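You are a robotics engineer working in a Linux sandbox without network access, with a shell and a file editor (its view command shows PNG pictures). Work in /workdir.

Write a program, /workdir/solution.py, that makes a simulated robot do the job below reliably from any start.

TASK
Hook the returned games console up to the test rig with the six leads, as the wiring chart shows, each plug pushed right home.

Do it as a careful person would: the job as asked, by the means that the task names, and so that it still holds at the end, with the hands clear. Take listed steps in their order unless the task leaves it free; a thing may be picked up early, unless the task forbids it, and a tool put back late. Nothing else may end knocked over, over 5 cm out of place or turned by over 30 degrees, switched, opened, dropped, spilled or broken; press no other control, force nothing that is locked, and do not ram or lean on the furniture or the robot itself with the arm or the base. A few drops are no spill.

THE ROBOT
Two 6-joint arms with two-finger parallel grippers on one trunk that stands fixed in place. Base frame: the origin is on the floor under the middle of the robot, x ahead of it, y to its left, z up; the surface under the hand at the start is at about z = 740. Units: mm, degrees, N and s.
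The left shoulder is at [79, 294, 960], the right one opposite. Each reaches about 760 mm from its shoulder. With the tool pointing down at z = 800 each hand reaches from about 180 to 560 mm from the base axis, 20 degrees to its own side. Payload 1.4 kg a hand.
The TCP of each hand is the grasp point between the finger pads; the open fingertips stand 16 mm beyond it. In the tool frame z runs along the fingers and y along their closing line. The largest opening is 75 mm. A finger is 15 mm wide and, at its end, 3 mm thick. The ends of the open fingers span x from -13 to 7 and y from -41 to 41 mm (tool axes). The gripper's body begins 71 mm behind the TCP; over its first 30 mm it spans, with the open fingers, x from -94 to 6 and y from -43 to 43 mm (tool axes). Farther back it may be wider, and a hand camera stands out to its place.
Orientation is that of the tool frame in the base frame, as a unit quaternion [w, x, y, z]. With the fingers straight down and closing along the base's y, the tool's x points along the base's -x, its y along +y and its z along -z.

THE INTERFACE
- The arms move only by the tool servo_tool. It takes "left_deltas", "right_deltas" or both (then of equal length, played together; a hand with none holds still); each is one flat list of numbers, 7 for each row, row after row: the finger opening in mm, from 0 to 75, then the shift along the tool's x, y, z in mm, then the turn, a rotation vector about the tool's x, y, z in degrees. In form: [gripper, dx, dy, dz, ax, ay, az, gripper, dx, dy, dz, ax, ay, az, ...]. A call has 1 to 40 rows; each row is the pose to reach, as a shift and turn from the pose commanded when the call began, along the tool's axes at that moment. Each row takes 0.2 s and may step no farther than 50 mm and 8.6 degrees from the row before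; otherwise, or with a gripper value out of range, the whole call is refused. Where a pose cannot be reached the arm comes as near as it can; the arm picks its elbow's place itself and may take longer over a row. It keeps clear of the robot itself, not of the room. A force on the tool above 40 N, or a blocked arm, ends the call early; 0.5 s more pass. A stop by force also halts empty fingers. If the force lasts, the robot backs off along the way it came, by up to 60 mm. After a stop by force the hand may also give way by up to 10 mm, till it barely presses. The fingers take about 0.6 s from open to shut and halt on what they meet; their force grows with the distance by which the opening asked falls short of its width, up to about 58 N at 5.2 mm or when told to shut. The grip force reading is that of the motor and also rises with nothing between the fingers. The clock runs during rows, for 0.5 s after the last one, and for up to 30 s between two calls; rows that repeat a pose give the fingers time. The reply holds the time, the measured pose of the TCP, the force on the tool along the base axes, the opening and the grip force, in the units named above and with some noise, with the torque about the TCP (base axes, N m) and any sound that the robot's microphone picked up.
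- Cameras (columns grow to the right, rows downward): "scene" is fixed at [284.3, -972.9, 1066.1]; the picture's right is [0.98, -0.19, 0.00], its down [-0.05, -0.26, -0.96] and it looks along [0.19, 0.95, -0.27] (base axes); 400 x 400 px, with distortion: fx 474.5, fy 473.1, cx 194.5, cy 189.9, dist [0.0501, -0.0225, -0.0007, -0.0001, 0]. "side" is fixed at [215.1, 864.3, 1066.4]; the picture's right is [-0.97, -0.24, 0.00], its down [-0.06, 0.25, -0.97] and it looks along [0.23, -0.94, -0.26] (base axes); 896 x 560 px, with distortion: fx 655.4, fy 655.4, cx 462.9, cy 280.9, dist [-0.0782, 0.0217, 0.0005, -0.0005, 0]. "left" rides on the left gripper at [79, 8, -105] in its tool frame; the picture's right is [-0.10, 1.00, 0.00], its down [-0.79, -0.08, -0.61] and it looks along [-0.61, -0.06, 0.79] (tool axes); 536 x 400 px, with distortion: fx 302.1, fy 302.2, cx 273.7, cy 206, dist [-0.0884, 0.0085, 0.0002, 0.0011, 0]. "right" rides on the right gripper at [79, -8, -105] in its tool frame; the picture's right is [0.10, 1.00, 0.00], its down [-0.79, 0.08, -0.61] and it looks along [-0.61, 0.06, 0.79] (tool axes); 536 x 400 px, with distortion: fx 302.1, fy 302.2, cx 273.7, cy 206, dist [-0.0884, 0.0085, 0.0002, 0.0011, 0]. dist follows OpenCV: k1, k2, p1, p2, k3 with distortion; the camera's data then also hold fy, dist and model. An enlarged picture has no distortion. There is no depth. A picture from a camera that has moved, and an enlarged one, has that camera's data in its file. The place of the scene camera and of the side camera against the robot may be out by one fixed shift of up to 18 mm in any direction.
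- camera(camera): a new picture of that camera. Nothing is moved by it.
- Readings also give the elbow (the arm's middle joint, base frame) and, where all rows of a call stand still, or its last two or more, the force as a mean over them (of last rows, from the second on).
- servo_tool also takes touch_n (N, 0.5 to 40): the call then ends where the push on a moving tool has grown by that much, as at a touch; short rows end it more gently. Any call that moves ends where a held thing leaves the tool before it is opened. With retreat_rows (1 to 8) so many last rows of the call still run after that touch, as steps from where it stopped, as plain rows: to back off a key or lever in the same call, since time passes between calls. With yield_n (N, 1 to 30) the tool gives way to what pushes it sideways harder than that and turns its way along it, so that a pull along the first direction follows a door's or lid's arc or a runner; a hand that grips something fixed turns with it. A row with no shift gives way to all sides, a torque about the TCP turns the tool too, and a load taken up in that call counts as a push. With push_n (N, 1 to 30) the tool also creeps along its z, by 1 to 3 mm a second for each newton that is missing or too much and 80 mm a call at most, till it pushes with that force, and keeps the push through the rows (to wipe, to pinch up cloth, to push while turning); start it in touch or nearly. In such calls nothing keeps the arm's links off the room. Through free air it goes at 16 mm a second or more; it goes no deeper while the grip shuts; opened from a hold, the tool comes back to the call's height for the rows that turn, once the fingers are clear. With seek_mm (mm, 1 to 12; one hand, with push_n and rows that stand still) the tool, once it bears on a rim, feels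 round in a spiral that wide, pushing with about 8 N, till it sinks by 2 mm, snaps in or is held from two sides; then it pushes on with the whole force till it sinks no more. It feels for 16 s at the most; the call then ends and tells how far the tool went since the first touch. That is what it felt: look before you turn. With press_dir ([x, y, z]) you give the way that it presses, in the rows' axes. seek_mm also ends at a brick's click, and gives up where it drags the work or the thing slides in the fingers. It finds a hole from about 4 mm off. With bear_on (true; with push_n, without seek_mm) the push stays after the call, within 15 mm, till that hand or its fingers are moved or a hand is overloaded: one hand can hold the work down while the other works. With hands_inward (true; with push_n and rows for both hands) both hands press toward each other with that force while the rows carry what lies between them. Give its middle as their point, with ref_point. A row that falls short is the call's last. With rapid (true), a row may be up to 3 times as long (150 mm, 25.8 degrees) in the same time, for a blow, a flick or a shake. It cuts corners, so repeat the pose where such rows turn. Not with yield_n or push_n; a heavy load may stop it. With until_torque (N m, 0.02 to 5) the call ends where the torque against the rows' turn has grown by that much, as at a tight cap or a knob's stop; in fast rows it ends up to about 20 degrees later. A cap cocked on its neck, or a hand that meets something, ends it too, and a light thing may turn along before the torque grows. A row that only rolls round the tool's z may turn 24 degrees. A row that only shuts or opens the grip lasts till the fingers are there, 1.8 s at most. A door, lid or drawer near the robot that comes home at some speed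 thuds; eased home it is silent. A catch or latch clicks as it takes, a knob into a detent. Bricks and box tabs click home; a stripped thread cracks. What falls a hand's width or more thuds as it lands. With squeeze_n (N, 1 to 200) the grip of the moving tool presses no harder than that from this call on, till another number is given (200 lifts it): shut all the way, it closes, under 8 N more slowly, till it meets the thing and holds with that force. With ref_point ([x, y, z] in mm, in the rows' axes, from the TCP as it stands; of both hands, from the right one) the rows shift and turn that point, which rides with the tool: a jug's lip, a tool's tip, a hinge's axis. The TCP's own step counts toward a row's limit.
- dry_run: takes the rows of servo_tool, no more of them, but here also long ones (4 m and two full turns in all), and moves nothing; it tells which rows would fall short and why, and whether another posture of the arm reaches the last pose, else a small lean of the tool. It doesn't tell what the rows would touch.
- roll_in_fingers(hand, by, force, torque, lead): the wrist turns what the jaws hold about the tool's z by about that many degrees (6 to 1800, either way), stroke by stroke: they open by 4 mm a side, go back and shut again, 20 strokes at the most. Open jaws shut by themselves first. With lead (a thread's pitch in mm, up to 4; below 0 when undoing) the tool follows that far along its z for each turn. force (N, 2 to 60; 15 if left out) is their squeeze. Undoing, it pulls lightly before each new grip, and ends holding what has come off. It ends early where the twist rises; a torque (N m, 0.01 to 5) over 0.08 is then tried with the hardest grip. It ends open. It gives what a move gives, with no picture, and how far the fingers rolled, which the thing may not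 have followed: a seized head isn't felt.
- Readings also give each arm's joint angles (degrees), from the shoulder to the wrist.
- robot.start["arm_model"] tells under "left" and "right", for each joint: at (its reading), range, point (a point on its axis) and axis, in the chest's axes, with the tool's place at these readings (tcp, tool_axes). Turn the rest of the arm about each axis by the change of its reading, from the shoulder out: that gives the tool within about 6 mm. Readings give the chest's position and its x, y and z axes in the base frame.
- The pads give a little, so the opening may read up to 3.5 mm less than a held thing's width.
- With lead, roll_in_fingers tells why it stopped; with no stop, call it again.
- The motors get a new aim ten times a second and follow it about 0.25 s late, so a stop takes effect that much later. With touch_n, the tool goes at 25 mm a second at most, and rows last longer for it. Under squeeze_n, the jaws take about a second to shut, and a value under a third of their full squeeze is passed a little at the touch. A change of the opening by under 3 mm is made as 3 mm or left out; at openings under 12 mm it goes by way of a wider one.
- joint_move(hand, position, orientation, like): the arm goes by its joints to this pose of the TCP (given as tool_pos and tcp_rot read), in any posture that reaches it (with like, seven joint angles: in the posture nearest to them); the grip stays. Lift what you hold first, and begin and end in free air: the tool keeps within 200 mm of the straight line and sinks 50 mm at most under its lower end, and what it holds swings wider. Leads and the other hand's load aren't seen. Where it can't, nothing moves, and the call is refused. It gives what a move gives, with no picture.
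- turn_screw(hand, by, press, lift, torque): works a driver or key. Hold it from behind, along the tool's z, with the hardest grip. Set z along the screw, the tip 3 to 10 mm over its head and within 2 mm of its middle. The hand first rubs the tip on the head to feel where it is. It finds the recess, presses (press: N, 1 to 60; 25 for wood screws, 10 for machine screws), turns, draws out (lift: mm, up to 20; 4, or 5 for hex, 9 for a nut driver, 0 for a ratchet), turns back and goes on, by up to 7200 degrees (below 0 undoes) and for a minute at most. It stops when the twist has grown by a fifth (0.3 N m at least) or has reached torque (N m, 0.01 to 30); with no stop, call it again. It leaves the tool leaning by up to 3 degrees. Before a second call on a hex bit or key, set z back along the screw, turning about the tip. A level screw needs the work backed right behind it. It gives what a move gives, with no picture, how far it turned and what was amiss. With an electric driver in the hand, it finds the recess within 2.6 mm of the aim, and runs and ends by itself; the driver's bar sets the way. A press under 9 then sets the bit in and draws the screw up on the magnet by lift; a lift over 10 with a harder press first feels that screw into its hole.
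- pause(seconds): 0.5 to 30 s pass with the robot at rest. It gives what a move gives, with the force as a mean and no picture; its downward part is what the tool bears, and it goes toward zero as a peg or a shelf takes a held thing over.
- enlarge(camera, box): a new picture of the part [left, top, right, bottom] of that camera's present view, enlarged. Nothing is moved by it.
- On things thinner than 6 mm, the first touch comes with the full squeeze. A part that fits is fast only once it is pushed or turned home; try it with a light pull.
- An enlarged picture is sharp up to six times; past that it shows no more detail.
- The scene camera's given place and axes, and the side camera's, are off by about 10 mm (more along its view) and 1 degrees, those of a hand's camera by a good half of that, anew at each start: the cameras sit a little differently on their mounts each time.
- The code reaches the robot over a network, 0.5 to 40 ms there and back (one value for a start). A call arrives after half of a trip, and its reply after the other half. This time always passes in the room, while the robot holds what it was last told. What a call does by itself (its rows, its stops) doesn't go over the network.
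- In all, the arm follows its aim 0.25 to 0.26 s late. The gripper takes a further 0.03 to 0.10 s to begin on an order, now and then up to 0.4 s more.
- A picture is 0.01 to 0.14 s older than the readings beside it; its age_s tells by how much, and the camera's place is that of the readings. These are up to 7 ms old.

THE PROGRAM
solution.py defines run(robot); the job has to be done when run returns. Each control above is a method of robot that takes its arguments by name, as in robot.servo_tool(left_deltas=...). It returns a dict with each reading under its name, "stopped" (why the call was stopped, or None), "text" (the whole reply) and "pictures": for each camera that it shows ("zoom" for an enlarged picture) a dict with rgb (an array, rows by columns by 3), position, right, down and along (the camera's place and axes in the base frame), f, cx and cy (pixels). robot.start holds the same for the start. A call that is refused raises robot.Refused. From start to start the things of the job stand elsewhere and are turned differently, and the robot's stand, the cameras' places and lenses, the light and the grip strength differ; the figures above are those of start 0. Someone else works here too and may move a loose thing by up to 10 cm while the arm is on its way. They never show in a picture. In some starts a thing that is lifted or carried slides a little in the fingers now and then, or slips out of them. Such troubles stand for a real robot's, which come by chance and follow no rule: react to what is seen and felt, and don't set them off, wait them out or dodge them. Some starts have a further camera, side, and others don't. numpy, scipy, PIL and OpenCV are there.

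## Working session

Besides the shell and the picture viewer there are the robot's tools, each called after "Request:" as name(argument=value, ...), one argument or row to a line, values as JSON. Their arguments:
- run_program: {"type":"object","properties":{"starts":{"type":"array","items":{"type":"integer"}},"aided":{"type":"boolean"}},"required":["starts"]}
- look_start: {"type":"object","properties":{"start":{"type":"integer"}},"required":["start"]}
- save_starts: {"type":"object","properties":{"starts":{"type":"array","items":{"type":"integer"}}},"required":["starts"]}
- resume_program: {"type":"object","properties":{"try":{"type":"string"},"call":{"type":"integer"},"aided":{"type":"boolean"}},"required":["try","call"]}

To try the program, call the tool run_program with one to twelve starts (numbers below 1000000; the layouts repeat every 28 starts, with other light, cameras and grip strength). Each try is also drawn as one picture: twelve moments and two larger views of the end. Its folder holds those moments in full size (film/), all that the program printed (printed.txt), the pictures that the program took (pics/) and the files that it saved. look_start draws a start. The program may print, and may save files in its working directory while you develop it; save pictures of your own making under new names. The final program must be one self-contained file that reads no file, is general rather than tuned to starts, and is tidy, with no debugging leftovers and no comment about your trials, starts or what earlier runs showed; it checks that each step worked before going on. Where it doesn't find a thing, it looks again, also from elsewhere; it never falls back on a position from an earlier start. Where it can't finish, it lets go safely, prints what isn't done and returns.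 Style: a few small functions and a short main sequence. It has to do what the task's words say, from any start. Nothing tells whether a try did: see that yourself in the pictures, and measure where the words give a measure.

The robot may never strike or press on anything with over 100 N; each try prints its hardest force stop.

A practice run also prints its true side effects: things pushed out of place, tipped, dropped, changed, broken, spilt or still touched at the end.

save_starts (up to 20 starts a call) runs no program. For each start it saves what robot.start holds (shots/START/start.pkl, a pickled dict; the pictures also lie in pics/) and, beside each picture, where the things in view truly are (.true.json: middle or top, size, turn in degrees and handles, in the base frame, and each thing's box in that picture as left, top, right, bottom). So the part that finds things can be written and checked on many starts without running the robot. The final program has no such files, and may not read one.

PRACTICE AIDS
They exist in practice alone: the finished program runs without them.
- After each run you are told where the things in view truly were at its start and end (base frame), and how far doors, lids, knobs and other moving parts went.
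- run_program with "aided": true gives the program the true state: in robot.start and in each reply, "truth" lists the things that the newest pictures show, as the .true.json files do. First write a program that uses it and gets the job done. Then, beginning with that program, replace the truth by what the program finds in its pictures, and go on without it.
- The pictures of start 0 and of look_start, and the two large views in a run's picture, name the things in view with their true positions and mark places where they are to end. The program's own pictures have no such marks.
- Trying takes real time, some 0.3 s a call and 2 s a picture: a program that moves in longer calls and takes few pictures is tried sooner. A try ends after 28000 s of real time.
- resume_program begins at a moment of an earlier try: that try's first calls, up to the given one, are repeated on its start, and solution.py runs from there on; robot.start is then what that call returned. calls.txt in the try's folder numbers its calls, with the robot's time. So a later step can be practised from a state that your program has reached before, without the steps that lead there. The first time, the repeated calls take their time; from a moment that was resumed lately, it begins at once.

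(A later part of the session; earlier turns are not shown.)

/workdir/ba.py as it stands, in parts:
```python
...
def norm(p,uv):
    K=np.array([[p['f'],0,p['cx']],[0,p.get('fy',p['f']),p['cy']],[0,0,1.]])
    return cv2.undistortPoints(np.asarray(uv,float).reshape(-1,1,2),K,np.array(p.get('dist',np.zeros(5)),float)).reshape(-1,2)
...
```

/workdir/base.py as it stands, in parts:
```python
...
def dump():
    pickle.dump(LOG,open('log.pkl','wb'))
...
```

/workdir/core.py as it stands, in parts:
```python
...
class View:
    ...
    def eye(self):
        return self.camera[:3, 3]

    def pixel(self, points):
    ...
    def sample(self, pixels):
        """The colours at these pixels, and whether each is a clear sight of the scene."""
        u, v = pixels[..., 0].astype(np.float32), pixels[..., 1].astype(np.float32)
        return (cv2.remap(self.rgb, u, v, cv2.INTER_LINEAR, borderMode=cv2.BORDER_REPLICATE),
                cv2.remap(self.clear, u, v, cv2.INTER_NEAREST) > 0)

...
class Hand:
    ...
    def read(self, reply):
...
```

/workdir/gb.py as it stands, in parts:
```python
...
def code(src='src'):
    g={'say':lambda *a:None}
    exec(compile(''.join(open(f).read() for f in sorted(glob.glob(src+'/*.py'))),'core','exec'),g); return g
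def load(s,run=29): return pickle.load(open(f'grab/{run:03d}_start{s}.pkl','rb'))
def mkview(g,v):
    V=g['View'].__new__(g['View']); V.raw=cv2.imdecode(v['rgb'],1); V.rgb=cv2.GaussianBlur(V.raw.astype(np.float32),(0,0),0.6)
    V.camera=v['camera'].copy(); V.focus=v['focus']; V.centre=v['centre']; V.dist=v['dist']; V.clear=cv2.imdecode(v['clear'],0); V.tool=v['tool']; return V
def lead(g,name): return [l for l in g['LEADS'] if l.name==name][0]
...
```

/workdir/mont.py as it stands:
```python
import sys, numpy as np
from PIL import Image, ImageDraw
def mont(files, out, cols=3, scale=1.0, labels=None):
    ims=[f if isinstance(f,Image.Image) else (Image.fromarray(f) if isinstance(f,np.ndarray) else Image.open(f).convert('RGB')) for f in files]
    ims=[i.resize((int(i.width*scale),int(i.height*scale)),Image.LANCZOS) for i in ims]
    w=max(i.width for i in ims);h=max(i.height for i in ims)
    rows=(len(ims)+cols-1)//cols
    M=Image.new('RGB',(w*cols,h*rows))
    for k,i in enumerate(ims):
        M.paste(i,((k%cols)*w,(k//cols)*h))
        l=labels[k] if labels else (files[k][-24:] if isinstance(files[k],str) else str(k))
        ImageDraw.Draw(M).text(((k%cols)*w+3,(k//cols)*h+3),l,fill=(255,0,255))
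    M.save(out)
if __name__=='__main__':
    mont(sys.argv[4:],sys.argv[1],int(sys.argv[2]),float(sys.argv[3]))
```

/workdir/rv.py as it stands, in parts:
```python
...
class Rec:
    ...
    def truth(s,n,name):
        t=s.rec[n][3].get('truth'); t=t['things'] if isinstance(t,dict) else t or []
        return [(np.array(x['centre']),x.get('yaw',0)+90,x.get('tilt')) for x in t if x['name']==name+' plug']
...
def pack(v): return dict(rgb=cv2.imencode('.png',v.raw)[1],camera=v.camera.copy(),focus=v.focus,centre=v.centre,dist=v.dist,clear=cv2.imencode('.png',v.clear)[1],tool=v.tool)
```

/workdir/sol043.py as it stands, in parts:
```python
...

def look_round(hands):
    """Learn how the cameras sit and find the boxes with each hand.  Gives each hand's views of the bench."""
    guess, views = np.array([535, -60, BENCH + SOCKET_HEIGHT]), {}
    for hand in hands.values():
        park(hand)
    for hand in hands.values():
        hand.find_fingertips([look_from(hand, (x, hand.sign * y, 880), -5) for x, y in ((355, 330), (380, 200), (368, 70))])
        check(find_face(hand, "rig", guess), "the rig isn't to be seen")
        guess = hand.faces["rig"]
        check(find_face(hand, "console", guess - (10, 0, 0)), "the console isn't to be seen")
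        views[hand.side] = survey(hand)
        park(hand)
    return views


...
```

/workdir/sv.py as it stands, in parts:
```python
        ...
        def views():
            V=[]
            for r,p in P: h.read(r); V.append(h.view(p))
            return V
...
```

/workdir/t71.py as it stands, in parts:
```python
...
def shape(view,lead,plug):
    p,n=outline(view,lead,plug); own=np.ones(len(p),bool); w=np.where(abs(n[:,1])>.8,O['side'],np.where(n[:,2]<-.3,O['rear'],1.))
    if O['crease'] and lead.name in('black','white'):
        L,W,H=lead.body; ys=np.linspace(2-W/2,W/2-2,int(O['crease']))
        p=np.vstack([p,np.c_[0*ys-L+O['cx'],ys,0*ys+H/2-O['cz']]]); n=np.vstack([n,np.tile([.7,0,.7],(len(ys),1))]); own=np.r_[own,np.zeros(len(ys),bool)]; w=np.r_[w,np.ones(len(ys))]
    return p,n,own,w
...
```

```bash
cd /workdir && cat harness.py mk.sh; nproc; free -g | head -2; df -h . | tail -1; ls runs | cut -d_ -f1 | uniq -c | tail -12
```

```text
# ================================================================ dev harness
import sys, pickle, copy, traceback, time as _time
np.set_printoptions(precision=1, suppress=True, linewidth=200)
def _pack(r):
    r = dict(r); r['pictures'] = {k: dict(p, rgb=cv2.imencode('.png', p['rgb'], [cv2.IMWRITE_PNG_COMPRESSION, 1])[1].tobytes()) for k, p in r.get('pictures', {}).items()}
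    return r
def _unpack(r):
    r = dict(r); r['pictures'] = {k: dict(p, rgb=cv2.imdecode(np.frombuffer(p['rgb'], np.uint8), 1)) for k, p in r.get('pictures', {}).items()}
    return r
def load_rec(path):
    out = []
    import glob
    for name in sorted(glob.glob(path + '/rec_*.pkl')):
        with open(name, 'rb') as f:
            while True:
                try: out.append(pickle.load(f))
                except EOFError: break
    return out
class EndOfRecord(BaseException): pass
class FakeRefused(Exception): pass
BUDGET = 2600
class Proxy:
    def __init__(self, robot, replay=None, save=True):
        self.r = robot; self.n = 0; self.i = 0; self.old = []; self.truth = {}; self.info = {}; self.t = 0
        self.Refused = robot.Refused if robot else FakeRefused
        self.f = open('rec_000.pkl', 'wb') if save else None; self.part = 0
        if replay:
            rec = load_rec(replay[0]); self.old = [e for e in rec[1:] if e[0] <= replay[1]]; first = rec[0]; self.start = _unpack(first[3])
        else:
            self.start = robot.start; first = (0, 'start', {}, _pack(robot.start))
        self.put(first)
    def put(self, e):
        if self.f:
            pickle.dump(e, self.f); self.f.flush()
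            if self.f.tell() > 25e6: self.f.close(); self.part += 1; self.f = open('rec_%03d.pkl' % self.part, 'wb')
    def __getattr__(self, name):
        def call(**kw):
            if self.i < len(self.old):
                e = self.old[self.i]; self.i += 1; self.n = e[0]
                assert e[1] == name, ('replay differs', e[0], e[1], name)
                self.put(e)
                if isinstance(e[3], str): raise self.Refused(e[3])
                r = _unpack(e[3])
            else:
                if self.r is None: raise EndOfRecord()
                self.n += 1
                if self.n > BUDGET: say('seated? budget'); raise SystemExit
                try: r = getattr(self.r, name)(**kw)
                except self.Refused as x:
                    self.put((self.n, name, kw, str(x))); print('REFUSED', name, x); raise
                self.put((self.n, name, kw, _pack(r)))
            self.last = r; self.t = r.get('time', self.t)
            return r
        return call
    @property
    def live(self): return self.i >= len(self.old)
_main = run
PX = None
def say(*a):
    print('[%d %.0fs]' % (PX.n, PX.t), *[round(float(x), 2) if isinstance(x, (float, np.floating)) else x for x in a])
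def plugs_true(reply, name):
    t = reply.get('truth'); t = t['things'] if isinstance(t, dict) else t or []
    return [(np.array(x['centre']), x.get('yaw', 0) + 90, x.get('tilt')) for x in t if x['name'] == name + ' plug']
def run(robot):
    global PX
    PX = Proxy(robot, globals().get('REPLAY'))
    try: _main(PX)
    except SystemExit: pass
    except Exception: print(traceback.format_exc())
_say = say
_LOG = []
def say(*a):
    line = '[%d %.0fs] ' % (PX.n, PX.t) + ' '.join(str(round(float(x), 2)) if isinstance(x, (float, np.floating)) else str(x) for x in a)
    line = ' '.join(line.replace('array(', '').replace('np.float64', '').split()).replace('[ ', '[')
    _LOG.append(line)
    if PX.f:
        with open('log.txt', 'a') as f: f.write(line + '\n')
    if not PX.f and globals().get('LOUD') or 'seated' in line: print(line)

class suppress:
    def __init__(self, kind): self.kind = kind
    def __enter__(self): pass
    def __exit__(self, t, v, tb):
        if t and issubclass(t, self.kind):
            say('FAILED', tb.tb_frame.f_code.co_name, v); return True
cat src/[a-y]_*.py > core.py
if [ "$1" = final ]; then cat core.py src/z_main.py | grep -v '# DEV$' > solution.py; exit; fi
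cat core.py ${1:-src/z_main.py} harness.py > solution.py
if [ -n "$2" ]; then echo "REPLAY=('/workdir/runs/$2',$3)" >> solution.py; fi
python3 -m py_compile solution.py
2
               total        used        free      shared  buff/cache   available
Mem:               3           0           2           0           0           3
/dev/vda        252G   30G   52G  37% /
      1 032
      1 033
     12 034
     12 035
      2 036
     12 037
     12 038
     12 039
      1 040
     12 041
      1 042
     12 043
```

```bash
cd /workdir && cat > t98.py <<'E'
import sys,glob,os,pickle,types
from gb import *; from rv import pack
g=code(); exec(open('harness.py').read(),g); g['say']=lambda *a:None
old=g['View'].__init__
def init(s,p): old(s,p); s.raw=p['rgb']
g['View'].__init__=init
for d in sys.argv[1:]:
    o='grab/'+os.path.basename(d)+'.sv'
    if os.path.exists(o): continue
    P=g['PX']=g['Proxy'](None,(d,90),save=False)
    hands={s:g['Hand'](P,s) for s in('left','right')}
    try: views=g['look_round'](hands)
    except BaseException as x: print(d,'fail',repr(x)); continue
    T={}
    for e in P.old[:P.i]:
        if isinstance(e[3],dict):
            t=e[3].get('truth'); t=t['things'] if isinstance(t,dict) else t or []
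            for x in t:
                if x['name'].endswith(' plug'): T[(x['name'],round(x['centre'][1]/40))]=(x['name'][:-5],np.array(x['centre']),x.get('yaw',0)+90)
    pickle.dump(dict(run=os.path.basename(d),truth=list(T.values()),hands={s:dict(faces=h.faces,turns=h.turns,bench=h.bench,views=[pack(v) for v in views[s]]) for s,h in hands.items()}),open(o,'wb'))
    print(d,P.i,len(T),flush=True)
E
(ls -d runs/043* runs/041* runs/039* | xargs -n 18 -P 2 timeout 560 python3 t98.py) 2>&1 | tail -40
```

```text
runs/039_start112 62 0
runs/041_start122 62 10
runs/039_start115 62 0
runs/041_start125 62 10
runs/041_start127 62 10
runs/039_start117 62 0
runs/041_start132 62 10
runs/039_start123 62 0
runs/041_start135 62 10
runs/039_start124 62 0
runs/041_start139 62 10
runs/039_start129 62 0
runs/043_start148 62 10
runs/043_start149 62 10
runs/043_start151 62 10
runs/043_start153 62 10
runs/043_start154 62 10
runs/039_start130 62 0
runs/043_start156 62 10
runs/039_start133 62 0
runs/043_start157 62 10
runs/039_start134 62 0
runs/039_start136 62 0
runs/043_start158 62 10
runs/039_start137 62 0
runs/043_start159 62 10
runs/039_start138 62 0
runs/041_start113 62 10
runs/043_start160 62 10
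runs/041_start114 62 10
runs/043_start162 62 10
runs/041_start116 62 10
runs/043_start166 62 10
runs/041_start118 62 10
runs/041_start119 62 10
runs/041_start121 62 10
```

```bash
cd /workdir && (ls -d runs/038* runs/037* runs/035* runs/034* | xargs -n 24 -P 2 timeout 560 python3 t98.py) 2>&1 | awk '{print $1,$2,$3}' | tr '\n' ';' | sed 's/runs\///g'; echo; cat > t99.py <<'E'
from gb import *; import types
def sets():
    S=[pickle.load(open(f,'rb')) for f in sorted(glob.glob('grab/*.sv'))]
    T={}
    for e in S:
        e['lay']=int(e['run'].split('start')[1])%28
        if len(e['truth'])==10: T.setdefault(e['lay'],[]).append(e['truth'])
    for e in S:
        if not e['truth'] and e['lay'] in T: e['truth']=T[e['lay']][0]
    return S,T
if __name__=='__main__':
    S,T=sets(); print(len(S),sorted(T),sum(not e['truth'] for e in S))
    for l in (11,26):
        for t in T[l]: print(l,sorted((n,*c[:2].astype(int).tolist()) for n,c,y in t if n in('black','white')))
E
python3 t99.py
```

```text
034_start101 fail AssertionError(('replay;034_start107 fail AssertionError(('replay;034_start110 fail AssertionError(('replay;034_start66 fail AssertionError(('replay;034_start67 fail AssertionError(('replay;034_start69 fail AssertionError(('replay;034_start77 fail AssertionError(('replay;034_start86 fail AssertionError(('replay;034_start87 fail AssertionError(('replay;034_start93 fail AssertionError(('replay;034_start95 fail AssertionError(('replay;034_start99 fail AssertionError(('replay;035_start28 fail EndOfRecord();035_start29 fail AssertionError(('replay;035_start32 fail AssertionError(('replay;035_start33 fail AssertionError(('replay;035_start34 fail AssertionError(('replay;035_start36 fail AssertionError(('replay;035_start40 fail AssertionError(('replay;035_start42 fail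 AssertionError(('replay;035_start44 fail AssertionError(('replay;035_start46 fail AssertionError(('replay;035_start47 fail AssertionError(('replay;035_start48 fail AssertionError(('replay;037_start29 fail AssertionError(('replay;037_start32 fail AssertionError(('replay;037_start33 fail AssertionError(('replay;037_start40 fail AssertionError(('replay;037_start41 fail AssertionError(('replay;037_start45 fail AssertionError(('replay;037_start46 fail AssertionError(('replay;037_start50 fail AssertionError(('replay;037_start54 fail AssertionError(('replay;037_start55 fail AssertionError(('replay;037_start63 fail AssertionError(('replay;037_start65 fail AssertionError(('replay;038_start101 62 10;038_start110 62 10;038_start32 62 10;038_start33 62 10;038_start40 62 10;038_start41 62 10;038_start45 62 10;038_start46 62 10;038_start55 62 10;038_start63 62 10;038_start69 62 10;038_start93 62 10;
48 [1, 2, 4, 5, 6, 7, 8, 9, 10, 11, 12, 13, 14, 15, 16, 17, 18, 19, 20, 22, 23, 26, 27] 5
11 [('black', 500, -87), ('black', 509, 330), ('white', 331, -15), ('white', 338, -342)]
26 [('black', 286, -124), ('black', 327, 291), ('white', 340, -154), ('white', 434, -468)]
26 [('black', 286, -124), ('black', 327, 291), ('white', 340, -154), ('white', 434, -468)]
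```

```bash
cd /workdir && cat > t100.py <<'E'
from t99 import *
from multiprocessing import Pool
g=code(sys.argv[2] if len(sys.argv)>2 else 'src'); names=sys.argv[1].split(',')
def one(e):
    out=[]
    for name in names:
        L=lead(g,name); d=e['hands'][L.hand]; h=types.SimpleNamespace(faces=d['faces'],turns=d['turns'],sign=1 if L.hand=='left' else -1)
        said=[]; g['say']=lambda *a:said.append(a)
        plugs=g['loose_plugs'](h,[mkview(g,v) for v in d['views']],L); ends=g['both_ends'](L,plugs)
        def err(p): 
            m=g['apply'](p,(-L.body[0]/2+L.tip/2,0,0)); return min(np.linalg.norm(m[:2]-c[:2]) for n,c,y in e['truth'] if n==name)
        errs=[err(p) for p in plugs]; sc=[s[0] for s in said[0][1]]
        ranks=[i for i,x in enumerate(errs) if x<30]
        out.append((e['run'],e['lay'],name,ranks,[int(err(p)) for p in ends],[any(p is q for q in plugs) for p in ends],sc))
    return out
if __name__=='__main__':
    S=[e for e in sets()[0] if e['truth']]
    R=sum(Pool(2).map(one,S),[]); bad=0
    for r in R:
        if r[3][:2]!=[0,1] or max(r[4])>30: print(*r); bad+=1
    print(len(R),'imperfect',bad,'ends wrong',sum(max(r[4])>30 for r in R))
E
time python3 t100.py black,white
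```

```text
038_start46 18 white [0] [4, 35] [True, True] [2.39, 1.68, 0.7, 0.64]
039_start130 18 white [0] [5, 36] [True, True] [2.61, 1.6, 0.56, 0.48]
041_start139 27 white [2, 3] [141, 133] [True, True] [1.06, 0.99, 0.92, 0.9]
043_start151 11 black [0] [12, 36] [True, True] [1.87, 0.86, 0.46, 0.41]
043_start151 11 white [0, 2] [3, 7] [True, True] [2.08, 1.93, 1.7, 1.07]
043_start158 18 white [0] [7, 34] [True, True] [2.31, 1.26, 0.65, 0.58]
86 imperfect 6 ends wrong 5
real	1m53.665s
user	3m23.154s
sys	0m1.192s
```

```bash
cd /workdir && cat > t101.py <<'E'
from t99 import *
g=code(); S={e['run']:e for e in sets()[0]}
ims=[];lab=[]
for a in sys.argv[1:]:
    run,name,ks=a.split(':'); e=S[run]; L=lead(g,name); d=e['hands'][L.hand]; h=types.SimpleNamespace(faces=d['faces'],turns=d['turns'])
    for k in eval(ks+','):
        view=mkview(g,d['views'][k]); height=g['bench_height'](h)
        xs, ys = g['grid'](np.arange(400, 600, 1.5), view.eye[1] + np.arange(-260, 260, 1.5))
        points = np.stack([xs, ys, np.full_like(xs, height + L.body[2] / 2)], -1)
        colours, seen = view.sample(view.pixel(points)); raw=colours.copy()
        colours[~seen] = np.median(colours[seen], 0)
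        bench=np.float32(cv2.medianBlur(np.uint8(colours), 41))
        like=g['likeness'](colours,L,bench)*seen
        room=g['room_before_boxes'](h,points); raw[abs(room)<0.8]=(255,0,0)
        ims.append(np.vstack([np.uint8(raw).transpose(1,0,2)[::-1,::-1],np.uint8(np.dstack([like*255]*3)).transpose(1,0,2)[::-1,::-1]])); lab.append(f'{run} {k}')
mont(ims,'tmp/a.png',3,1.5,lab)
E
python3 t101.py 043_start151:black:0,1,4,5,6,7 041_start139:white:2,3,8
```

```text
(no output)
```

View /workdir/tmp/a.png

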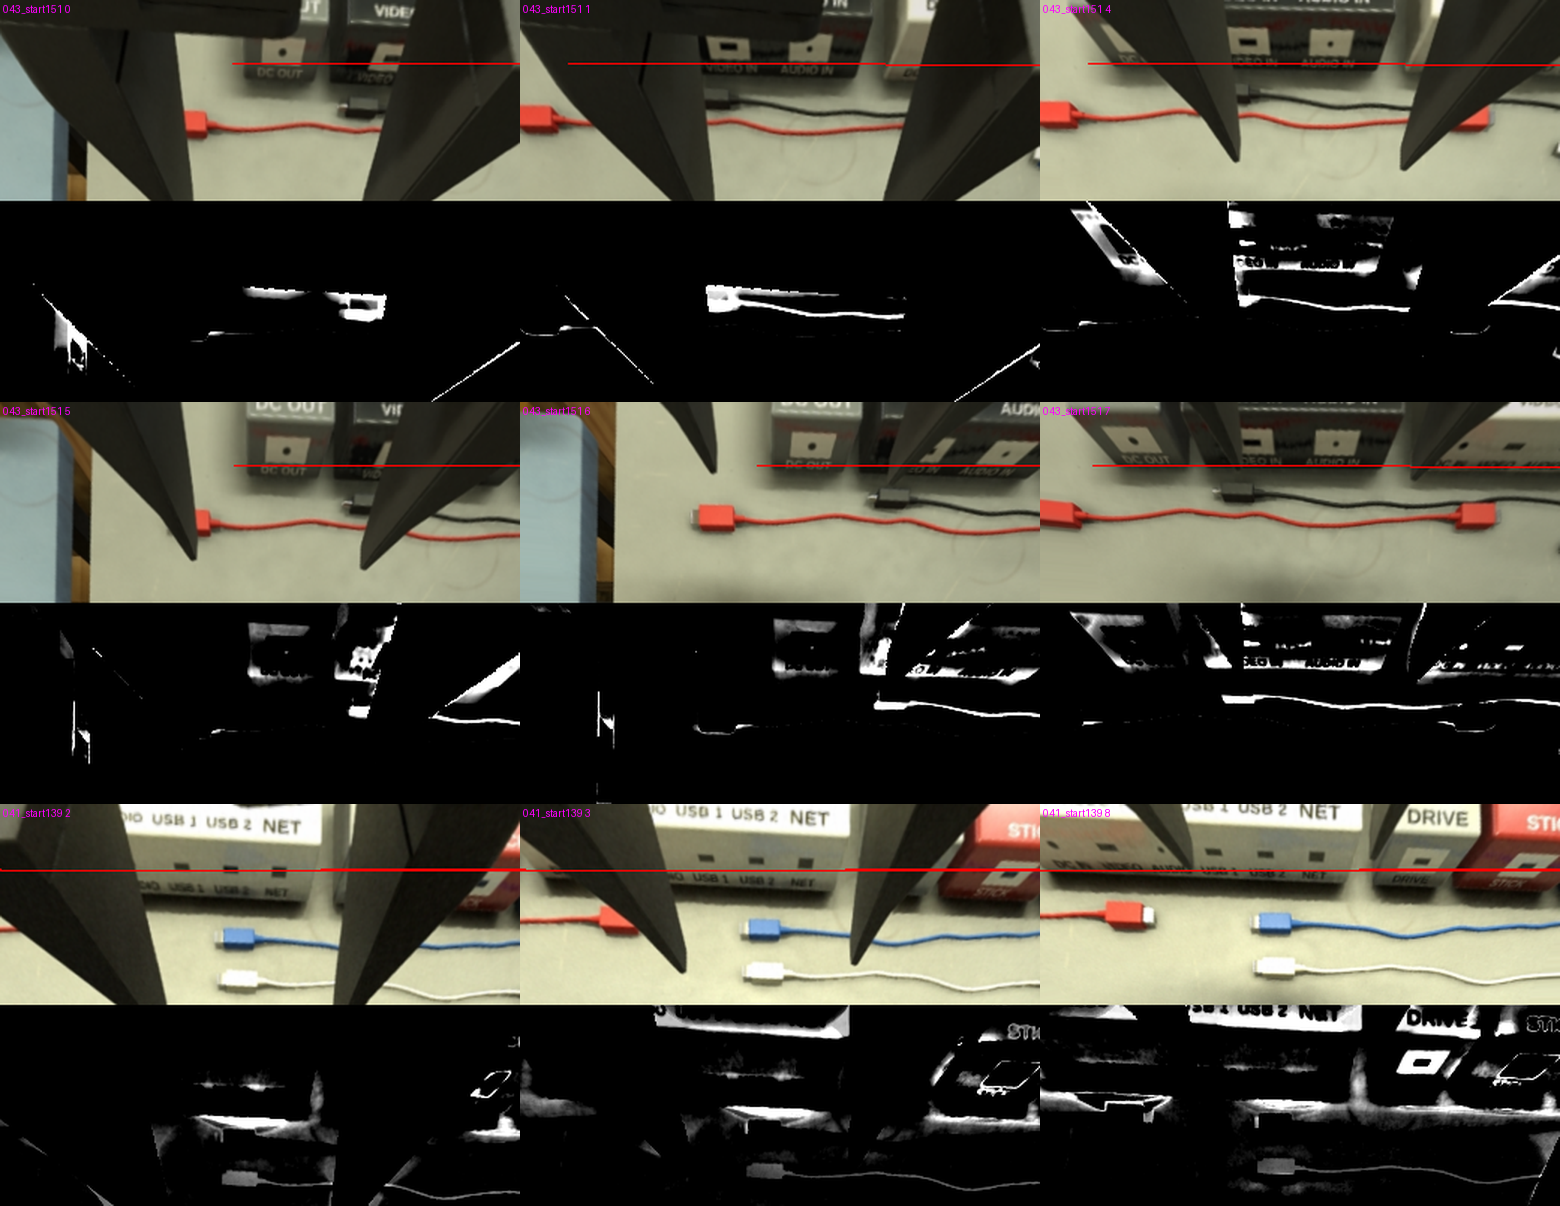

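```bash
cd /workdir && cat > t102.py <<'E'
# later surveys with truth, for black and white
import sys,os
from gb import *; from rv import *
g=code()
for d in sys.argv[1:]:
    d=os.path.basename(d); o=f'grab/{d}.sw'
    if os.path.exists(o): continue
    R=Rec(g,d); sv=pickle.load(open(f'grab/{d}.sv','rb')); out=[]
    for n,t in R.log:
        name=t.split()[0]
        if n>62 and name in('black','white') and t.split()[1].startswith('['):
            L=lead(g,name); ns=list(range(n-16,n+1,2))
            if not all(R.rec[m][1]=='camera' for m in ns):
                ns=[m for m in range(n-25,n+1) if R.rec[m][1]=='camera'][-9:]
            vs=[]; T={}
            for m in ns:
                v=R.view(m); v.camera=g['pose'](v.tool[:3,3])@sv['hands'][L.hand]['turns']['rig'].T@g['pose'](-v.tool[:3,3])@v.camera; vs.append(pack(v))
                for c,y,tl in R.truth(m,name): T[tuple(np.round(c/10))]=(name,c,y)
            h=sv['hands'][L.hand]
            out.append(dict(run=d,n=n,name=name,truth=list(T.values()),hands={L.hand:dict(h,views=vs)}))
    pickle.dump(out,open(o,'wb')); print(d,len(out),end='; ',flush=True)
E
(ls -d runs/043* runs/041* runs/038* | xargs -n 18 -P 2 timeout 560 python3 t102.py) 2>&1 | tail
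```

```text
041_start122 4; 038_start101 10; 041_start125 4; 038_start110 4; 041_start127 4; 038_start32 4; 041_start132 4; 041_start135 4; 038_start33 9; 041_start139 6; 038_start40 4; 038_start41 4; 043_start148 5; 043_start149 4; 038_start45 5; 038_start46 4; 038_start55 4; 038_start63 4; 043_start151 26; 038_start69 4; 043_start153 4; 038_start93 5; 043_start154 4; 041_start113 4; 043_start156 5; 041_start114 4; 041_start116 4; 043_start157 5; 041_start118 4; 043_start158 7; 041_start119 4; 043_start159 4; 041_start121 5; 043_start160 4; 043_start162 4; 043_start166 4; 
```

```bash
cd /workdir && cat > t103.py <<'E'
from t99 import *
from multiprocessing import Pool
import os
g=code()
def data():
    if os.path.exists('grab/maps.set'): return pickle.load(open('grab/maps.set','rb'))
    S=[dict(e,n=62,name=name) for e in sets()[0] if e['truth'] for name in('black','white')]
    for f in sorted(glob.glob('grab/*.sw')): S+=pickle.load(open(f,'rb'))[1:]
    out=[]
    for e in S:
        L=lead(g,e['name']); d=e['hands'][L.hand]; h=types.SimpleNamespace(faces=d['faces']); maps=[]
        for v in d['views']:
            view=mkview(g,v); xs, ys = g['grid'](np.arange(150, 600, 1.5), view.eye[1] + np.arange(-260, 260, 1.5))
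            points = np.stack([xs, ys, np.full_like(xs, g['bench_height'](h) + L.body[2] / 2)], -1)
            colours, seen = view.sample(view.pixel(points)); colours[~seen]=0
            maps.append((cv2.imencode('.png',np.uint8(colours+.5))[1],cv2.imencode('.png',np.uint8(seen))[1],points[0,0]))
        out.append(dict(run=e['run'],n=e['n'],name=e['name'],faces=d['faces'],maps=maps,truth=[(c,y) for n,c,y in e['truth'] if n==e['name']]))
    pickle.dump(out,open('grab/maps.set','wb')); return out
def spots(m,L,h,V):
    colours=np.float32(cv2.imdecode(m[0],1)); seen=cv2.imdecode(m[1],0)>0; o=m[2]
    xs,ys=g['grid'](np.arange(seen.shape[1])*1.5+o[0],np.arange(seen.shape[0])*1.5+o[1]); room=g['room_before_boxes'](h,np.stack([xs,ys],-1))
    found=[]
    for like in V(colours,seen,room,L):
        for score,place,way in g['plug_shapes'](np.float32(like),L):
            plug=g['pose'](o+(place.real,place.imag,0),(0,0,np.angle(way,True)))
            c=np.int32((g['apply'](plug,g['body_corners'](L,1,6,10))-o)[:,:2]/1.5+.5)
            if score>0.25 and (c>=0).all() and (c<seen.shape[::-1]).all() and seen[c[:,1],c[:,0]].all(): found.append((score,plug))
    return sorted(found,key=lambda s:-s[0])
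def med(colours,ok):
    c=colours.copy(); c[~ok]=np.median(colours[ok],0); return np.float32(cv2.medianBlur(np.uint8(c),41))
lk=g['likeness']
VS={}
def V0(c,s,r,L): b=med(c,s); return [lk(c,L,k*b)*s for k in(1,1.3)]
def V4(c,s,r,L): b=med(c,s); return [lk(c,L,k*b)*(s&(r>8)) for k in(1,1.3)]
def V5(c,s,r,L): s=s&(r>8); b=med(c,s); return [lk(c,L,k*b)*s for k in(1,1.3)]
exec(open('tmp/vs.py').read())
def one(a):
    e,V=a; L=lead(g,e['name']); h=types.SimpleNamespace(faces=e['faces']); said=[]; g['say']=lambda *a:said.append(a)
    g['spot_plugs']=lambda m,*a:spots(m,L,h,globals()[V])
    ports=[c+(15,0,0) for c,y in e['truth'] if c[2]>765]
    plugs=g['loose_plugs'](h,e['maps'],L,ports); sc=[s[0] for s in said[0][1]]
    res=[]
    for c,y in e['truth']:
        if c[2]<756:
            r=[i for i,p in enumerate(plugs) if np.linalg.norm(g['apply'](p,(-L.body[0]/2+L.tip/2,0,0))[:2]-c[:2])<40]
            res.append((r[0] if r else 99,c[:2].astype(int).tolist()))
    return e['run'],e['n'],e['name'],res,sc
if __name__=='__main__':
    S=data()
    hard=pickle.load(open('tmp/hard.pkl','rb')) if os.path.exists('tmp/hard.pkl') and sys.argv[1]!='all' else None
    if hard: S=[e for e in S if (e['run'],e['n'],e['name']) in hard and (sys.argv[1]=='hard' or e['name']==sys.argv[1])]
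    for V in sys.argv[2:]:
        R=Pool(2).map(one,[(e,V) for e in S]); pickle.dump(R,open(f'tmp/{V}.res','wb'))
        for name in('black','white'):
            Q=[r for r in R if r[2]==name and r[3]]
            print(V,name,len(Q),'first false',sum(min(x[0] for x in r[3])>0 for r in Q),'not top',sum(x[0]>=len(r[3]) for r in Q for x in r[3]),'missed',sum(x[0]>3 for r in Q for x in r[3]),flush=True)
E
touch tmp/vs.py; time timeout 570 python3 t103.py all V0
```

```text
bash: 10856 Killed                     timeout 570 python3 t103.py all V0

real	3m46.738s
user	0m19.888s
sys	1m26.240s
```

```bash
cd /workdir && python3 - <<'E'
s=open('t103.py').read()
a=s.index('def data():'); b=s.index('def spots(')
s=s[:a]+'''def data():
    if not os.path.exists('grab/maps'):
        os.mkdir('grab/maps'); T={}
        for f in sorted(glob.glob('grab/*.sv')):
            e=pickle.load(open(f,'rb'))
            if e['truth']: T[int(e['run'].split('start')[1])%28]=e['truth']
        for f in sorted(glob.glob('grab/*.s[vw]')):
            x=pickle.load(open(f,'rb'))
            if f.endswith('v'):
                x['truth']=x['truth'] or T.get(int(x['run'].split('start')[1])%28)
                S=[dict(x,n=62,name=name) for name in('black','white') if x['truth']]
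            else: S=x[1:]
            for e in S:
                L=lead(g,e['name']); d=e['hands'][L.hand]; h=types.SimpleNamespace(faces=d['faces']); maps=[]
                for v in d['views']:
                    view=mkview(g,v); xs, ys = g['grid'](np.arange(150, 600, 1.5), view.eye[1] + np.arange(-260, 260, 1.5))
                    points = np.stack([xs, ys, np.full_like(xs, g['bench_height'](h) + L.body[2] / 2)], -1)
                    colours, seen = view.sample(view.pixel(points)); colours[~seen]=0
                    maps.append((cv2.imencode('.png',np.uint8(colours+.5))[1],cv2.imencode('.png',np.uint8(seen))[1],points[0,0].copy()))
                pickle.dump(dict(run=e['run'],n=e['n'],name=e['name'],faces=d['faces'],maps=maps,truth=[(c,y) for n,c,y in e['truth'] if n==e['name']]),open(f"grab/maps/{e['run']}.{e['n']}.{e['name']}",'wb'))
    return [dict(zip(('run','n','name'),(lambda p:(p[0],int(p[1]),p[2]))(os.path.basename(f).split('.'))),f=f) for f in sorted(glob.glob('grab/maps/*'))]
'''+s[b:]
s=s.replace("e,V=a; L=","e,V=a; e=pickle.load(open(e['f'],'rb')); L=")
open('t103.py','w').write(s)
E
export OMP_NUM_THREADS=1 OPENBLAS_NUM_THREADS=1; time timeout 575 python3 t103.py all V0
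```

```text
V0 black 116 first false 24 not top 29 missed 22
V0 white 122 first false 1 not top 2 missed 0
real	5m9.702s
user	9m15.664s
sys	0m2.791s
```

```bash
cd /workdir && python3 - <<'E'
import pickle
R=pickle.load(open('tmp/V0.res','rb')); hard=set()
for r in R:
    if not r[3]: continue
    k=len(r[3]); bad=any(x[0]>=k for x in r[3]); sc=r[4]+[0]*4
    if bad: print(*r)
    if bad or sc[k-1]<1.6*sc[k] : hard.add(r[:3])
print(len(hard),sum(h[2]=='black' for h in hard)); pickle.dump(hard,open('tmp/hard.pkl','wb'))
E
export OMP_NUM_THREADS=1 OPENBLAS_NUM_THREADS=1; time timeout 575 python3 t103.py hard V0 V4 V5
```

```text
038_start32 793 black [(0, [380, 146]), (99, [323, -262])] [4.92, 1.35, 1.0, 0.96]
038_start33 707 black [(1, [509, 190])] [1.73, 1.51, 1.03, 0.99]
039_start123 62 black [(2, [509, 330]), (0, [500, -87])] [1.84, 1.06, 0.86, 0.82]
041_start116 783 black [(0, [380, 146]), (99, [323, -262])] [5.99, 0.98, 0.7, 0.63]
041_start139 617 black [(1, [301, 59])] [1.63, 1.55, 0.99, 0.92]
041_start139 62 white [(2, [445, -124]), (1, [445, -451])] [0.98, 0.92, 0.82, 0.78]
043_start151 1056 black [(99, [520, 370])] [0.91, 0.67, 0.61, 0.55]
043_start151 1095 black [(5, [520, 370])] [0.85, 0.68, 0.59, 0.57]
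043_start151 1134 black [(3, [520, 370])] [0.94, 0.66, 0.58, 0.57]
043_start151 1173 black [(5, [520, 370])] [0.89, 0.81, 0.78, 0.78]
043_start151 1209 black [(5, [520, 370])] [0.86, 0.82, 0.62, 0.61]
043_start151 1245 black [(99, [520, 370])] [0.98, 0.65, 0.64, 0.39]
043_start151 1323 black [(12, [520, 370])] [0.71, 0.69, 0.58, 0.56]
043_start151 1359 black [(5, [520, 370])] [1.16, 0.95, 0.8, 0.63]
043_start151 1395 black [(3, [520, 370])] [0.73, 0.65, 0.58, 0.54]
043_start151 1431 black [(3, [520, 370])] [0.82, 0.74, 0.7, 0.69]
043_start151 1467 black [(10, [520, 370])] [0.89, 0.87, 0.72, 0.67]
043_start151 1503 black [(12, [520, 370])] [0.88, 0.8, 0.65, 0.62]
043_start151 1578 black [(99, [520, 370])] [1.25, 0.87, 0.69, 0.55]
043_start151 1614 black [(8, [520, 370])] [0.79, 0.74, 0.66, 0.62]
043_start151 1650 black [(4, [520, 370])] [1.13, 0.77, 0.61, 0.54]
043_start151 1686 black [(4, [520, 370])] [0.87, 0.75, 0.63, 0.62]
043_start151 1722 black [(7, [520, 370])] [0.9, 0.86, 0.84, 0.75]
043_start151 1758 black [(99, [520, 370])] [0.98, 0.65, 0.57, 0.47]
043_start151 268 black [(10, [519, 331]), (0, [501, -84])] [2.44, 0.92, 0.53, 0.51]
043_start151 331 black [(9, [528, 364])] [1.15, 1.02, 0.77, 0.64]
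043_start151 370 black [(15, [528, 364])] [1.53, 1.02, 0.79, 0.75]
043_start151 406 black [(9, [528, 364])] [1.46, 1.11, 0.94, 0.73]
043_start151 442 black [(11, [528, 364])] [1.34, 1.09, 0.69, 0.67]
043_start151 62 black [(3, [509, 330]), (0, [500, -87])] [1.88, 0.96, 0.49, 0.41]
043_start151 62 white [(2, [331, -15]), (0, [338, -342])] [2.08, 1.93, 1.5, 1.06]
44 39
V0 black 39 first false 24 not top 29 missed 22
V0 white 5 first false 1 not top 2 missed 0
V4 black 39 first false 22 not top 25 missed 17
V4 white 5 first false 1 not top 3 missed 0
V5 black 39 first false 16 not top 25 missed 6
V5 white 5 first false 0 not top 0 missed 0
real	2m18.500s
user	4m12.096s
sys	0m0.811s
```

```bash
cd /workdir && cat > t104.py <<'E'
from t103 import *
ims=[];lab=[]
for a in sys.argv[2:]:
    f,ks=a.split(':'); e=pickle.load(open('grab/maps/'+f,'rb')); L=lead(g,e['name']); h=types.SimpleNamespace(faces=e['faces'])
    for k in eval(ks+','):
        m=e['maps'][k]; colours=np.float32(cv2.imdecode(m[0],1)); seen=cv2.imdecode(m[1],0)>0; o=m[2]
        xs,ys=g['grid'](np.arange(seen.shape[1])*1.5+o[0],np.arange(seen.shape[0])*1.5+o[1]); room=g['room_before_boxes'](h,np.stack([xs,ys],-1))
        likes=globals()[sys.argv[1]](colours,seen,room,L); raw=np.uint8(255*(colours/255)**.7); raw[abs(room)<0.8]=(255,0,0)
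        for s,p in spots(m,L,h,globals()[sys.argv[1]])[:4]:
            q=np.int32((g['apply'](p,[(0,0,0),(-32,0,0)])-o)[:,:2]/1.5); cv2.line(raw,tuple(q[0]),tuple(q[1]),(0,255,255),1); print(k,round(s,2),p[:2,3],end='; ')
        ims.append(np.vstack([x[:,190:280].transpose(1,0,2)[::-1,::-1] for x in [raw]+[np.uint8(np.dstack([l*255]*3)) for l in likes]])); lab.append(f'{f} {k}')
mont(ims,'tmp/a.png',3,1.5,lab)
E
python3 t104.py V5 043_start151.1056.black:5,6,7 043_start151.370.black:5,6,7 043_start151.62.black:0,6,7
```

```text
5 0.68 [518.  438.8]; 5 0.57 [523.9 428.2]; 5 0.42 [521.5 412.9]; 5 0.41 [511.3 430.4]; 6 0.7 [516.3 374.5]; 6 0.55 [520.  461.5]; 6 0.51 [524.4 456.9]; 6 0.47 [516.5 293.8]; 7 0.97 [514.4 353.8]; 7 0.96 [515.5 351.8]; 7 0.95 [522.  288.6]; 7 0.82 [521.   72.6]; 5 1.02 [522.9 210.6]; 5 0.54 [476.5 273.8]; 5 0.51 [512.9 389.8]; 5 0.51 [527.9 636.8]; 6 0.72 [513.9 349.8]; 6 0.69 [523.5 453.7]; 6 0.67 [513.5 249.8]; 6 0.61 [520.  457.2]; 7 1.09 [522.  337.6]; 7 1.06 [522.  203.1]; 7 1.05 [521.3 337.6]; 7 0.86 [521.   74.6]; 0 0.38 [365.5 423.8]; 6 0.7 [522. 457.]; 6 0.66 [523.5 442.5]; 6 0.65 [515.  249.6]; 6 0.63 [518.  440.9]; 7 1.03 [522.  203.2]; 7 0.87 [520.5 154.7]; 7 0.77 [523.5 441.2]; 7 0.65 [523.5 208.2]; 
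```

View /workdir/tmp/a.png

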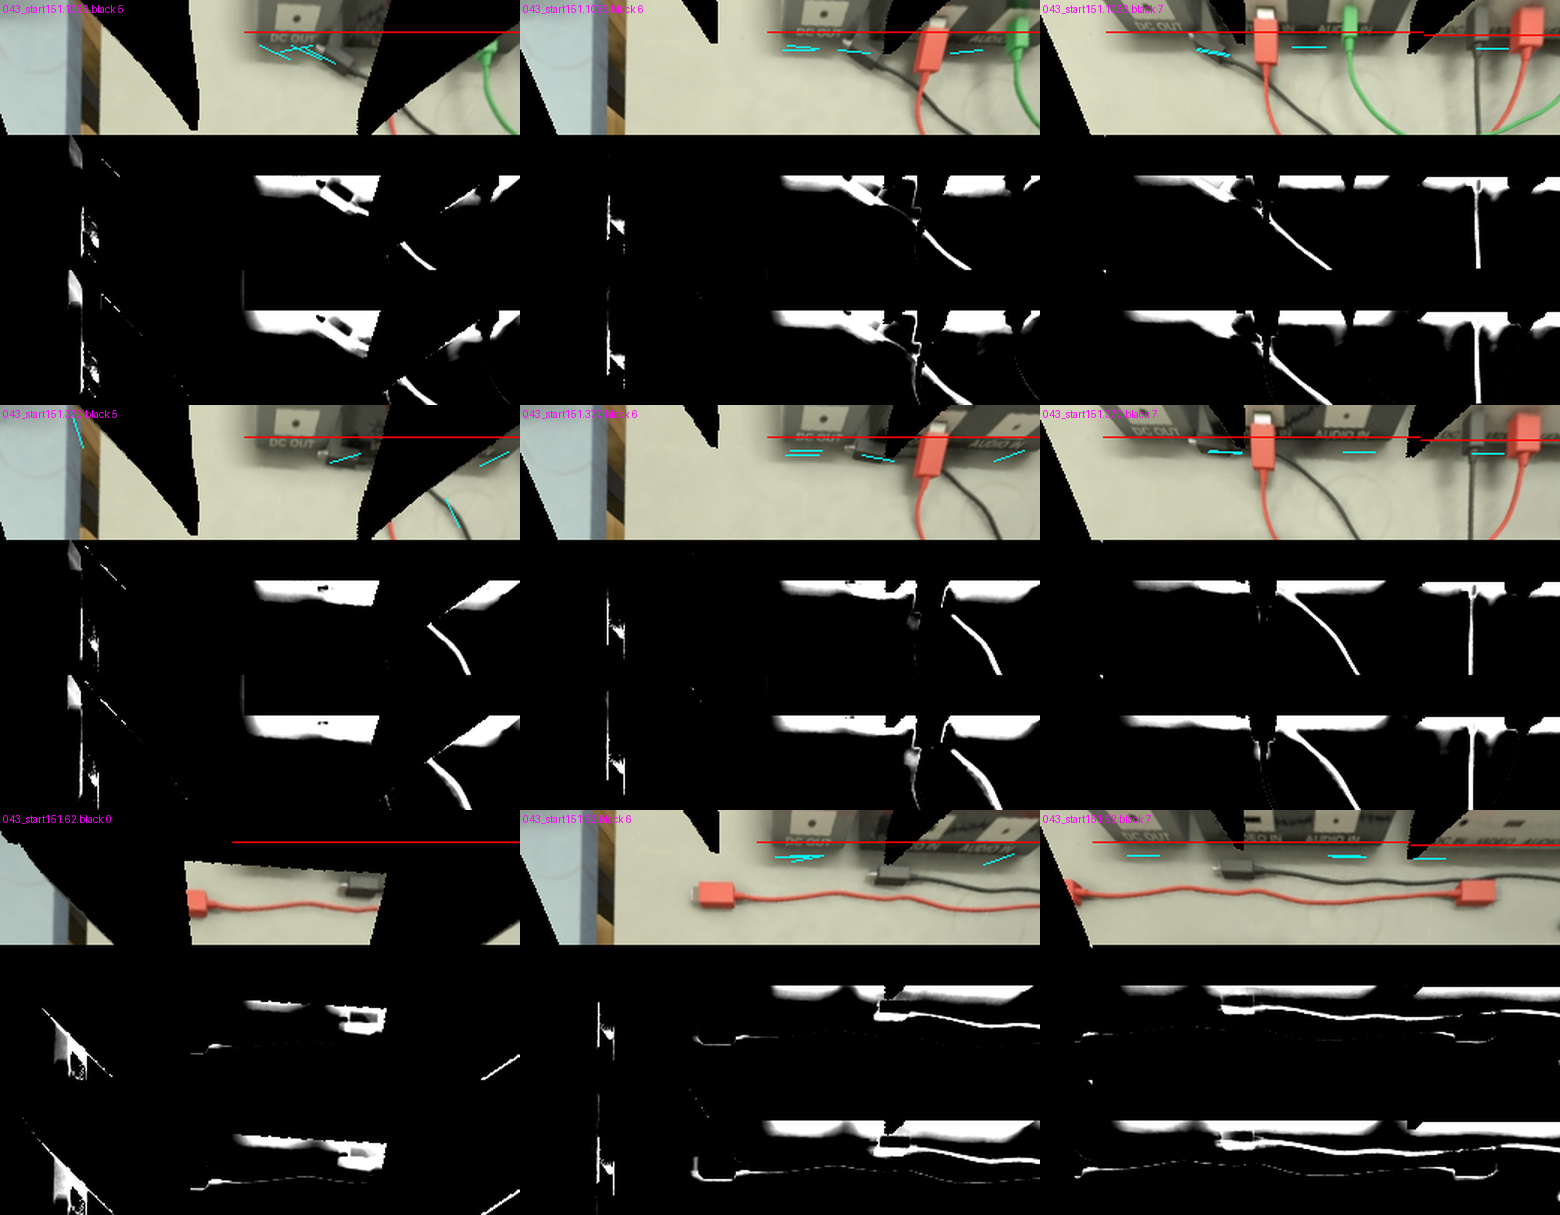

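```bash
cd /workdir && cat > t105.py <<'E'
from t103 import *
np.set_printoptions(precision=2)
S=[e for e in data() if e['n']==62]
for name in ('black',):
  for e in S:
    if e['name']!=name: continue
    e=pickle.load(open(e['f'],'rb')); L=lead(g,name); h=types.SimpleNamespace(faces=e['faces']); tops=[]; sh=[]; B=[]
    for m in e['maps']:
        colours=np.float32(cv2.imdecode(m[0],1)); seen=cv2.imdecode(m[1],0)>0; o=m[2]
        xs,ys=g['grid'](np.arange(seen.shape[1])*1.5+o[0],np.arange(seen.shape[0])*1.5+o[1]); room=g['room_before_boxes'](h,np.stack([xs,ys],-1))
        b=np.median(colours[seen&(room>30)&(xs>300)],0); B.append(b); lr=np.log((colours+6)/(b+6))
        k=seen&(room>12)&(room<20)&(lr[...,1]<-.4)
        if k.sum()>50: sh.append(np.median(lr[k],0))
        for c,y in e['truth']:
            k=seen&(np.hypot(xs-c[0],ys-c[1])<22)&(lr[...,1]<-.45)&(room>18)
            k=cv2.erode(np.uint8(k),np.ones((5,5)))>0
            if k.sum()>20: v=lr[k]; v=v[v[:,1]>np.percentile(v[:,1],60)]; tops.append(np.median(v,0))
    f=lambda v:np.array([v[1],v[0]-v[1],v[2]-v[1]])
    t=np.array([f(v) for v in tops]); print(e['run'],np.median(B,0).astype(int),'top',np.median(t,0),t.max(0),'shadow',f(np.median(sh,0)) if sh else '')
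E
python3 t105.py
```

```text
038_start101 [188 178 145] top [-0.95  0.02 -0.  ] [-0.67  0.03  0.03] shadow [-1.04 -0.01 -0.08]
038_start110 [157 156 129] top [-0.81  0.01 -0.01] [-0.52  0.03  0.01] shadow [-1.04  0.01 -0.03]
038_start32 [175 164 134] top [-0.92  0.02 -0.01] [-0.7   0.03  0.02] shadow [-1.48  0.03 -0.07]
038_start33 [147 144 116] top [-0.88  0.02 -0.02] [-0.78  0.02  0.03] shadow [-0.92 -0.   -0.05]
038_start40 [181 183 159] top [-0.97  0.   -0.01] [-0.7   0.03 -0.01] shadow [-1.67  0.09 -0.16]
038_start41 [165 161 128] top [-1.11  0.02 -0.05] [-0.82  0.02 -0.01] shadow [-0.96  0.02 -0.04]
038_start45 [190 184 147] top [-0.86  0.01 -0.02] [-0.63  0.04  0.03] shadow [-1.09 -0.01 -0.02]
038_start46 [186 174 143] top [-0.86  0.03 -0.01] [-0.59  0.16  0.01] shadow [-0.85  0.02 -0.05]
038_start55 [163 163 132] top [-0.92  0.01 -0.02] [-0.54  0.01  0.  ] shadow [-1.19  0.01 -0.03]
038_start63 [155 153 124] top [-0.78  0.   -0.02] [-0.62  0.02  0.02] shadow [-0.9  -0.01 -0.06]
038_start69 [151 152 129] top [-1.1   0.01 -0.04] [-0.8   0.02  0.02] shadow [-0.93 -0.02 -0.02]
038_start93 [162 161 133] top [-0.85  0.02 -0.02] [-0.49  0.03  0.02] shadow [-1.19  0.03 -0.07]
039_start117 [173 169 137] top [-0.99  0.01 -0.01] [-0.68  0.03  0.04] shadow [-1.25  0.   -0.01]
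039_start123 [179 174 141] top [-0.82  0.    0.01] [-0.56  0.02  0.04] shadow [-1.2  -0.   -0.01]
039_start124 [176 174 143] top [-0.84  0.01 -0.02] [-0.47  0.02 -0.01] shadow [-0.89  0.03 -0.05]
039_start129 [150 148 121] top [-0.89  0.    0.  ] [-0.72  0.01  0.03] shadow [-1.05 -0.   -0.03]
039_start130 [183 181 155] top [-0.81  0.01 -0.  ] [-0.7   0.21  0.01] shadow [-1.08  0.   -0.03]
039_start134 [181 182 150] top [-0.7   0.01  0.  ] [-0.62  0.04  0.02] shadow [-1.04 -0.02 -0.04]
039_start138 [161 156 123] top [-0.84  0.   -0.02] [-0.5   0.01  0.  ] shadow [-1.08 -0.01 -0.03]
041_start113 [168 172 145] top [-0.69  0.01 -0.02] [-0.51  0.03  0.03] shadow [-0.79  0.   -0.05]
041_start114 [160 160 133] top [-0.81  0.01 -0.02] [-0.55  0.03  0.01] shadow [-0.98  0.02 -0.07]
041_start116 [151 149 123] top [-0.9   0.02 -0.02] [-0.79  0.03  0.03] shadow [-1.05 -0.01 -0.04]
041_start118 [122 121  98] top [-0.79  0.01 -0.02] [-0.51  0.02  0.07] shadow [-0.98  0.01 -0.05]
041_start119 [153 145 115] top [-0.88  0.02 -0.04] [-0.56  0.04  0.03] shadow [-1.55  0.04 -0.12]
041_start121 [180 177 150] top [-0.95  0.01 -0.01] [-0.56  0.03  0.02] shadow [-1.35  0.03 -0.03]
041_start122 [140 139 112] top [-0.88  0.01 -0.01] [-0.51  0.03  0.02] shadow [-1.22  0.   -0.07]
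041_start125 [176 175 153] top [-1.09  0.01 -0.04] [-0.82  0.02 -0.01] shadow [-1.01  0.01 -0.08]
041_start127 [173 179 154] top [-0.78  0.   -0.  ] [-0.47  0.04  0.04] shadow [-0.81  0.03 -0.03]
041_start132 [172 174 146] top [-0.74  0.01 -0.01] [-0.57  0.03  0.02] shadow [-1.06  0.01 -0.04]
041_start135 [157 146 115] top [-0.89  0.01 -0.01] [-0.51  0.02  0.02] shadow [-0.92 -0.01 -0.06]
041_start139 [185 185 151] top [-0.94  0.01 -0.02] [-0.61  0.02 -0.01] shadow [-1.76  0.06 -0.15]
043_start148 [178 175 141] top [-0.87  0.   -0.01] [-0.8   0.01 -0.01] shadow [-1.16  0.06 -0.03]
043_start149 [189 188 155] top [-0.85  0.01 -0.02] [-0.49  0.03  0.02] shadow [-1.26  0.03 -0.04]
043_start151 [172 174 144] top [-0.75  0.    0.  ] [-0.55  0.01  0.04] shadow [-0.99  0.   -0.06]
043_start153 [138 138 117] top [-1.36  0.02 -0.02] [-0.79  0.03  0.03] shadow [-1.15 -0.02 -0.07]
043_start154 [147 148 122] top [-0.73  0.01 -0.02] [-0.48  0.03  0.  ] shadow [-1.21  0.01 -0.01]
043_start156 [173 173 152] top [-0.96  0.01  0.01] [-0.61  0.03  0.04] shadow [-1.25 -0.01  0.03]
043_start157 [176 177 145] top [-0.88  0.01 -0.02] [-0.67  0.02  0.02] shadow [-1.07  0.01 -0.06]
043_start158 [188 182 141] top [-0.76  0.02 -0.02] [-0.68  0.25  0.01] shadow [-0.83  0.03 -0.07]
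043_start159 [184 183 157] top [-0.86  0.01 -0.01] [-0.51  0.03  0.05] shadow [-1.11 -0.01 -0.02]
043_start160 [149 147 121] top [-0.75  0.   -0.01] [-0.5   0.03  0.02] shadow [-0.93 -0.01 -0.05]
043_start162 [174 173 151] top [-0.77  0.01  0.  ] [-0.52  0.03  0.03] shadow [-1.51 -0.01 -0.01]
043_start166 [126 126 100] top [-0.91  0.   -0.02] [-0.51  0.02  0.01] shadow [-1.49  0.02 -0.06]
```

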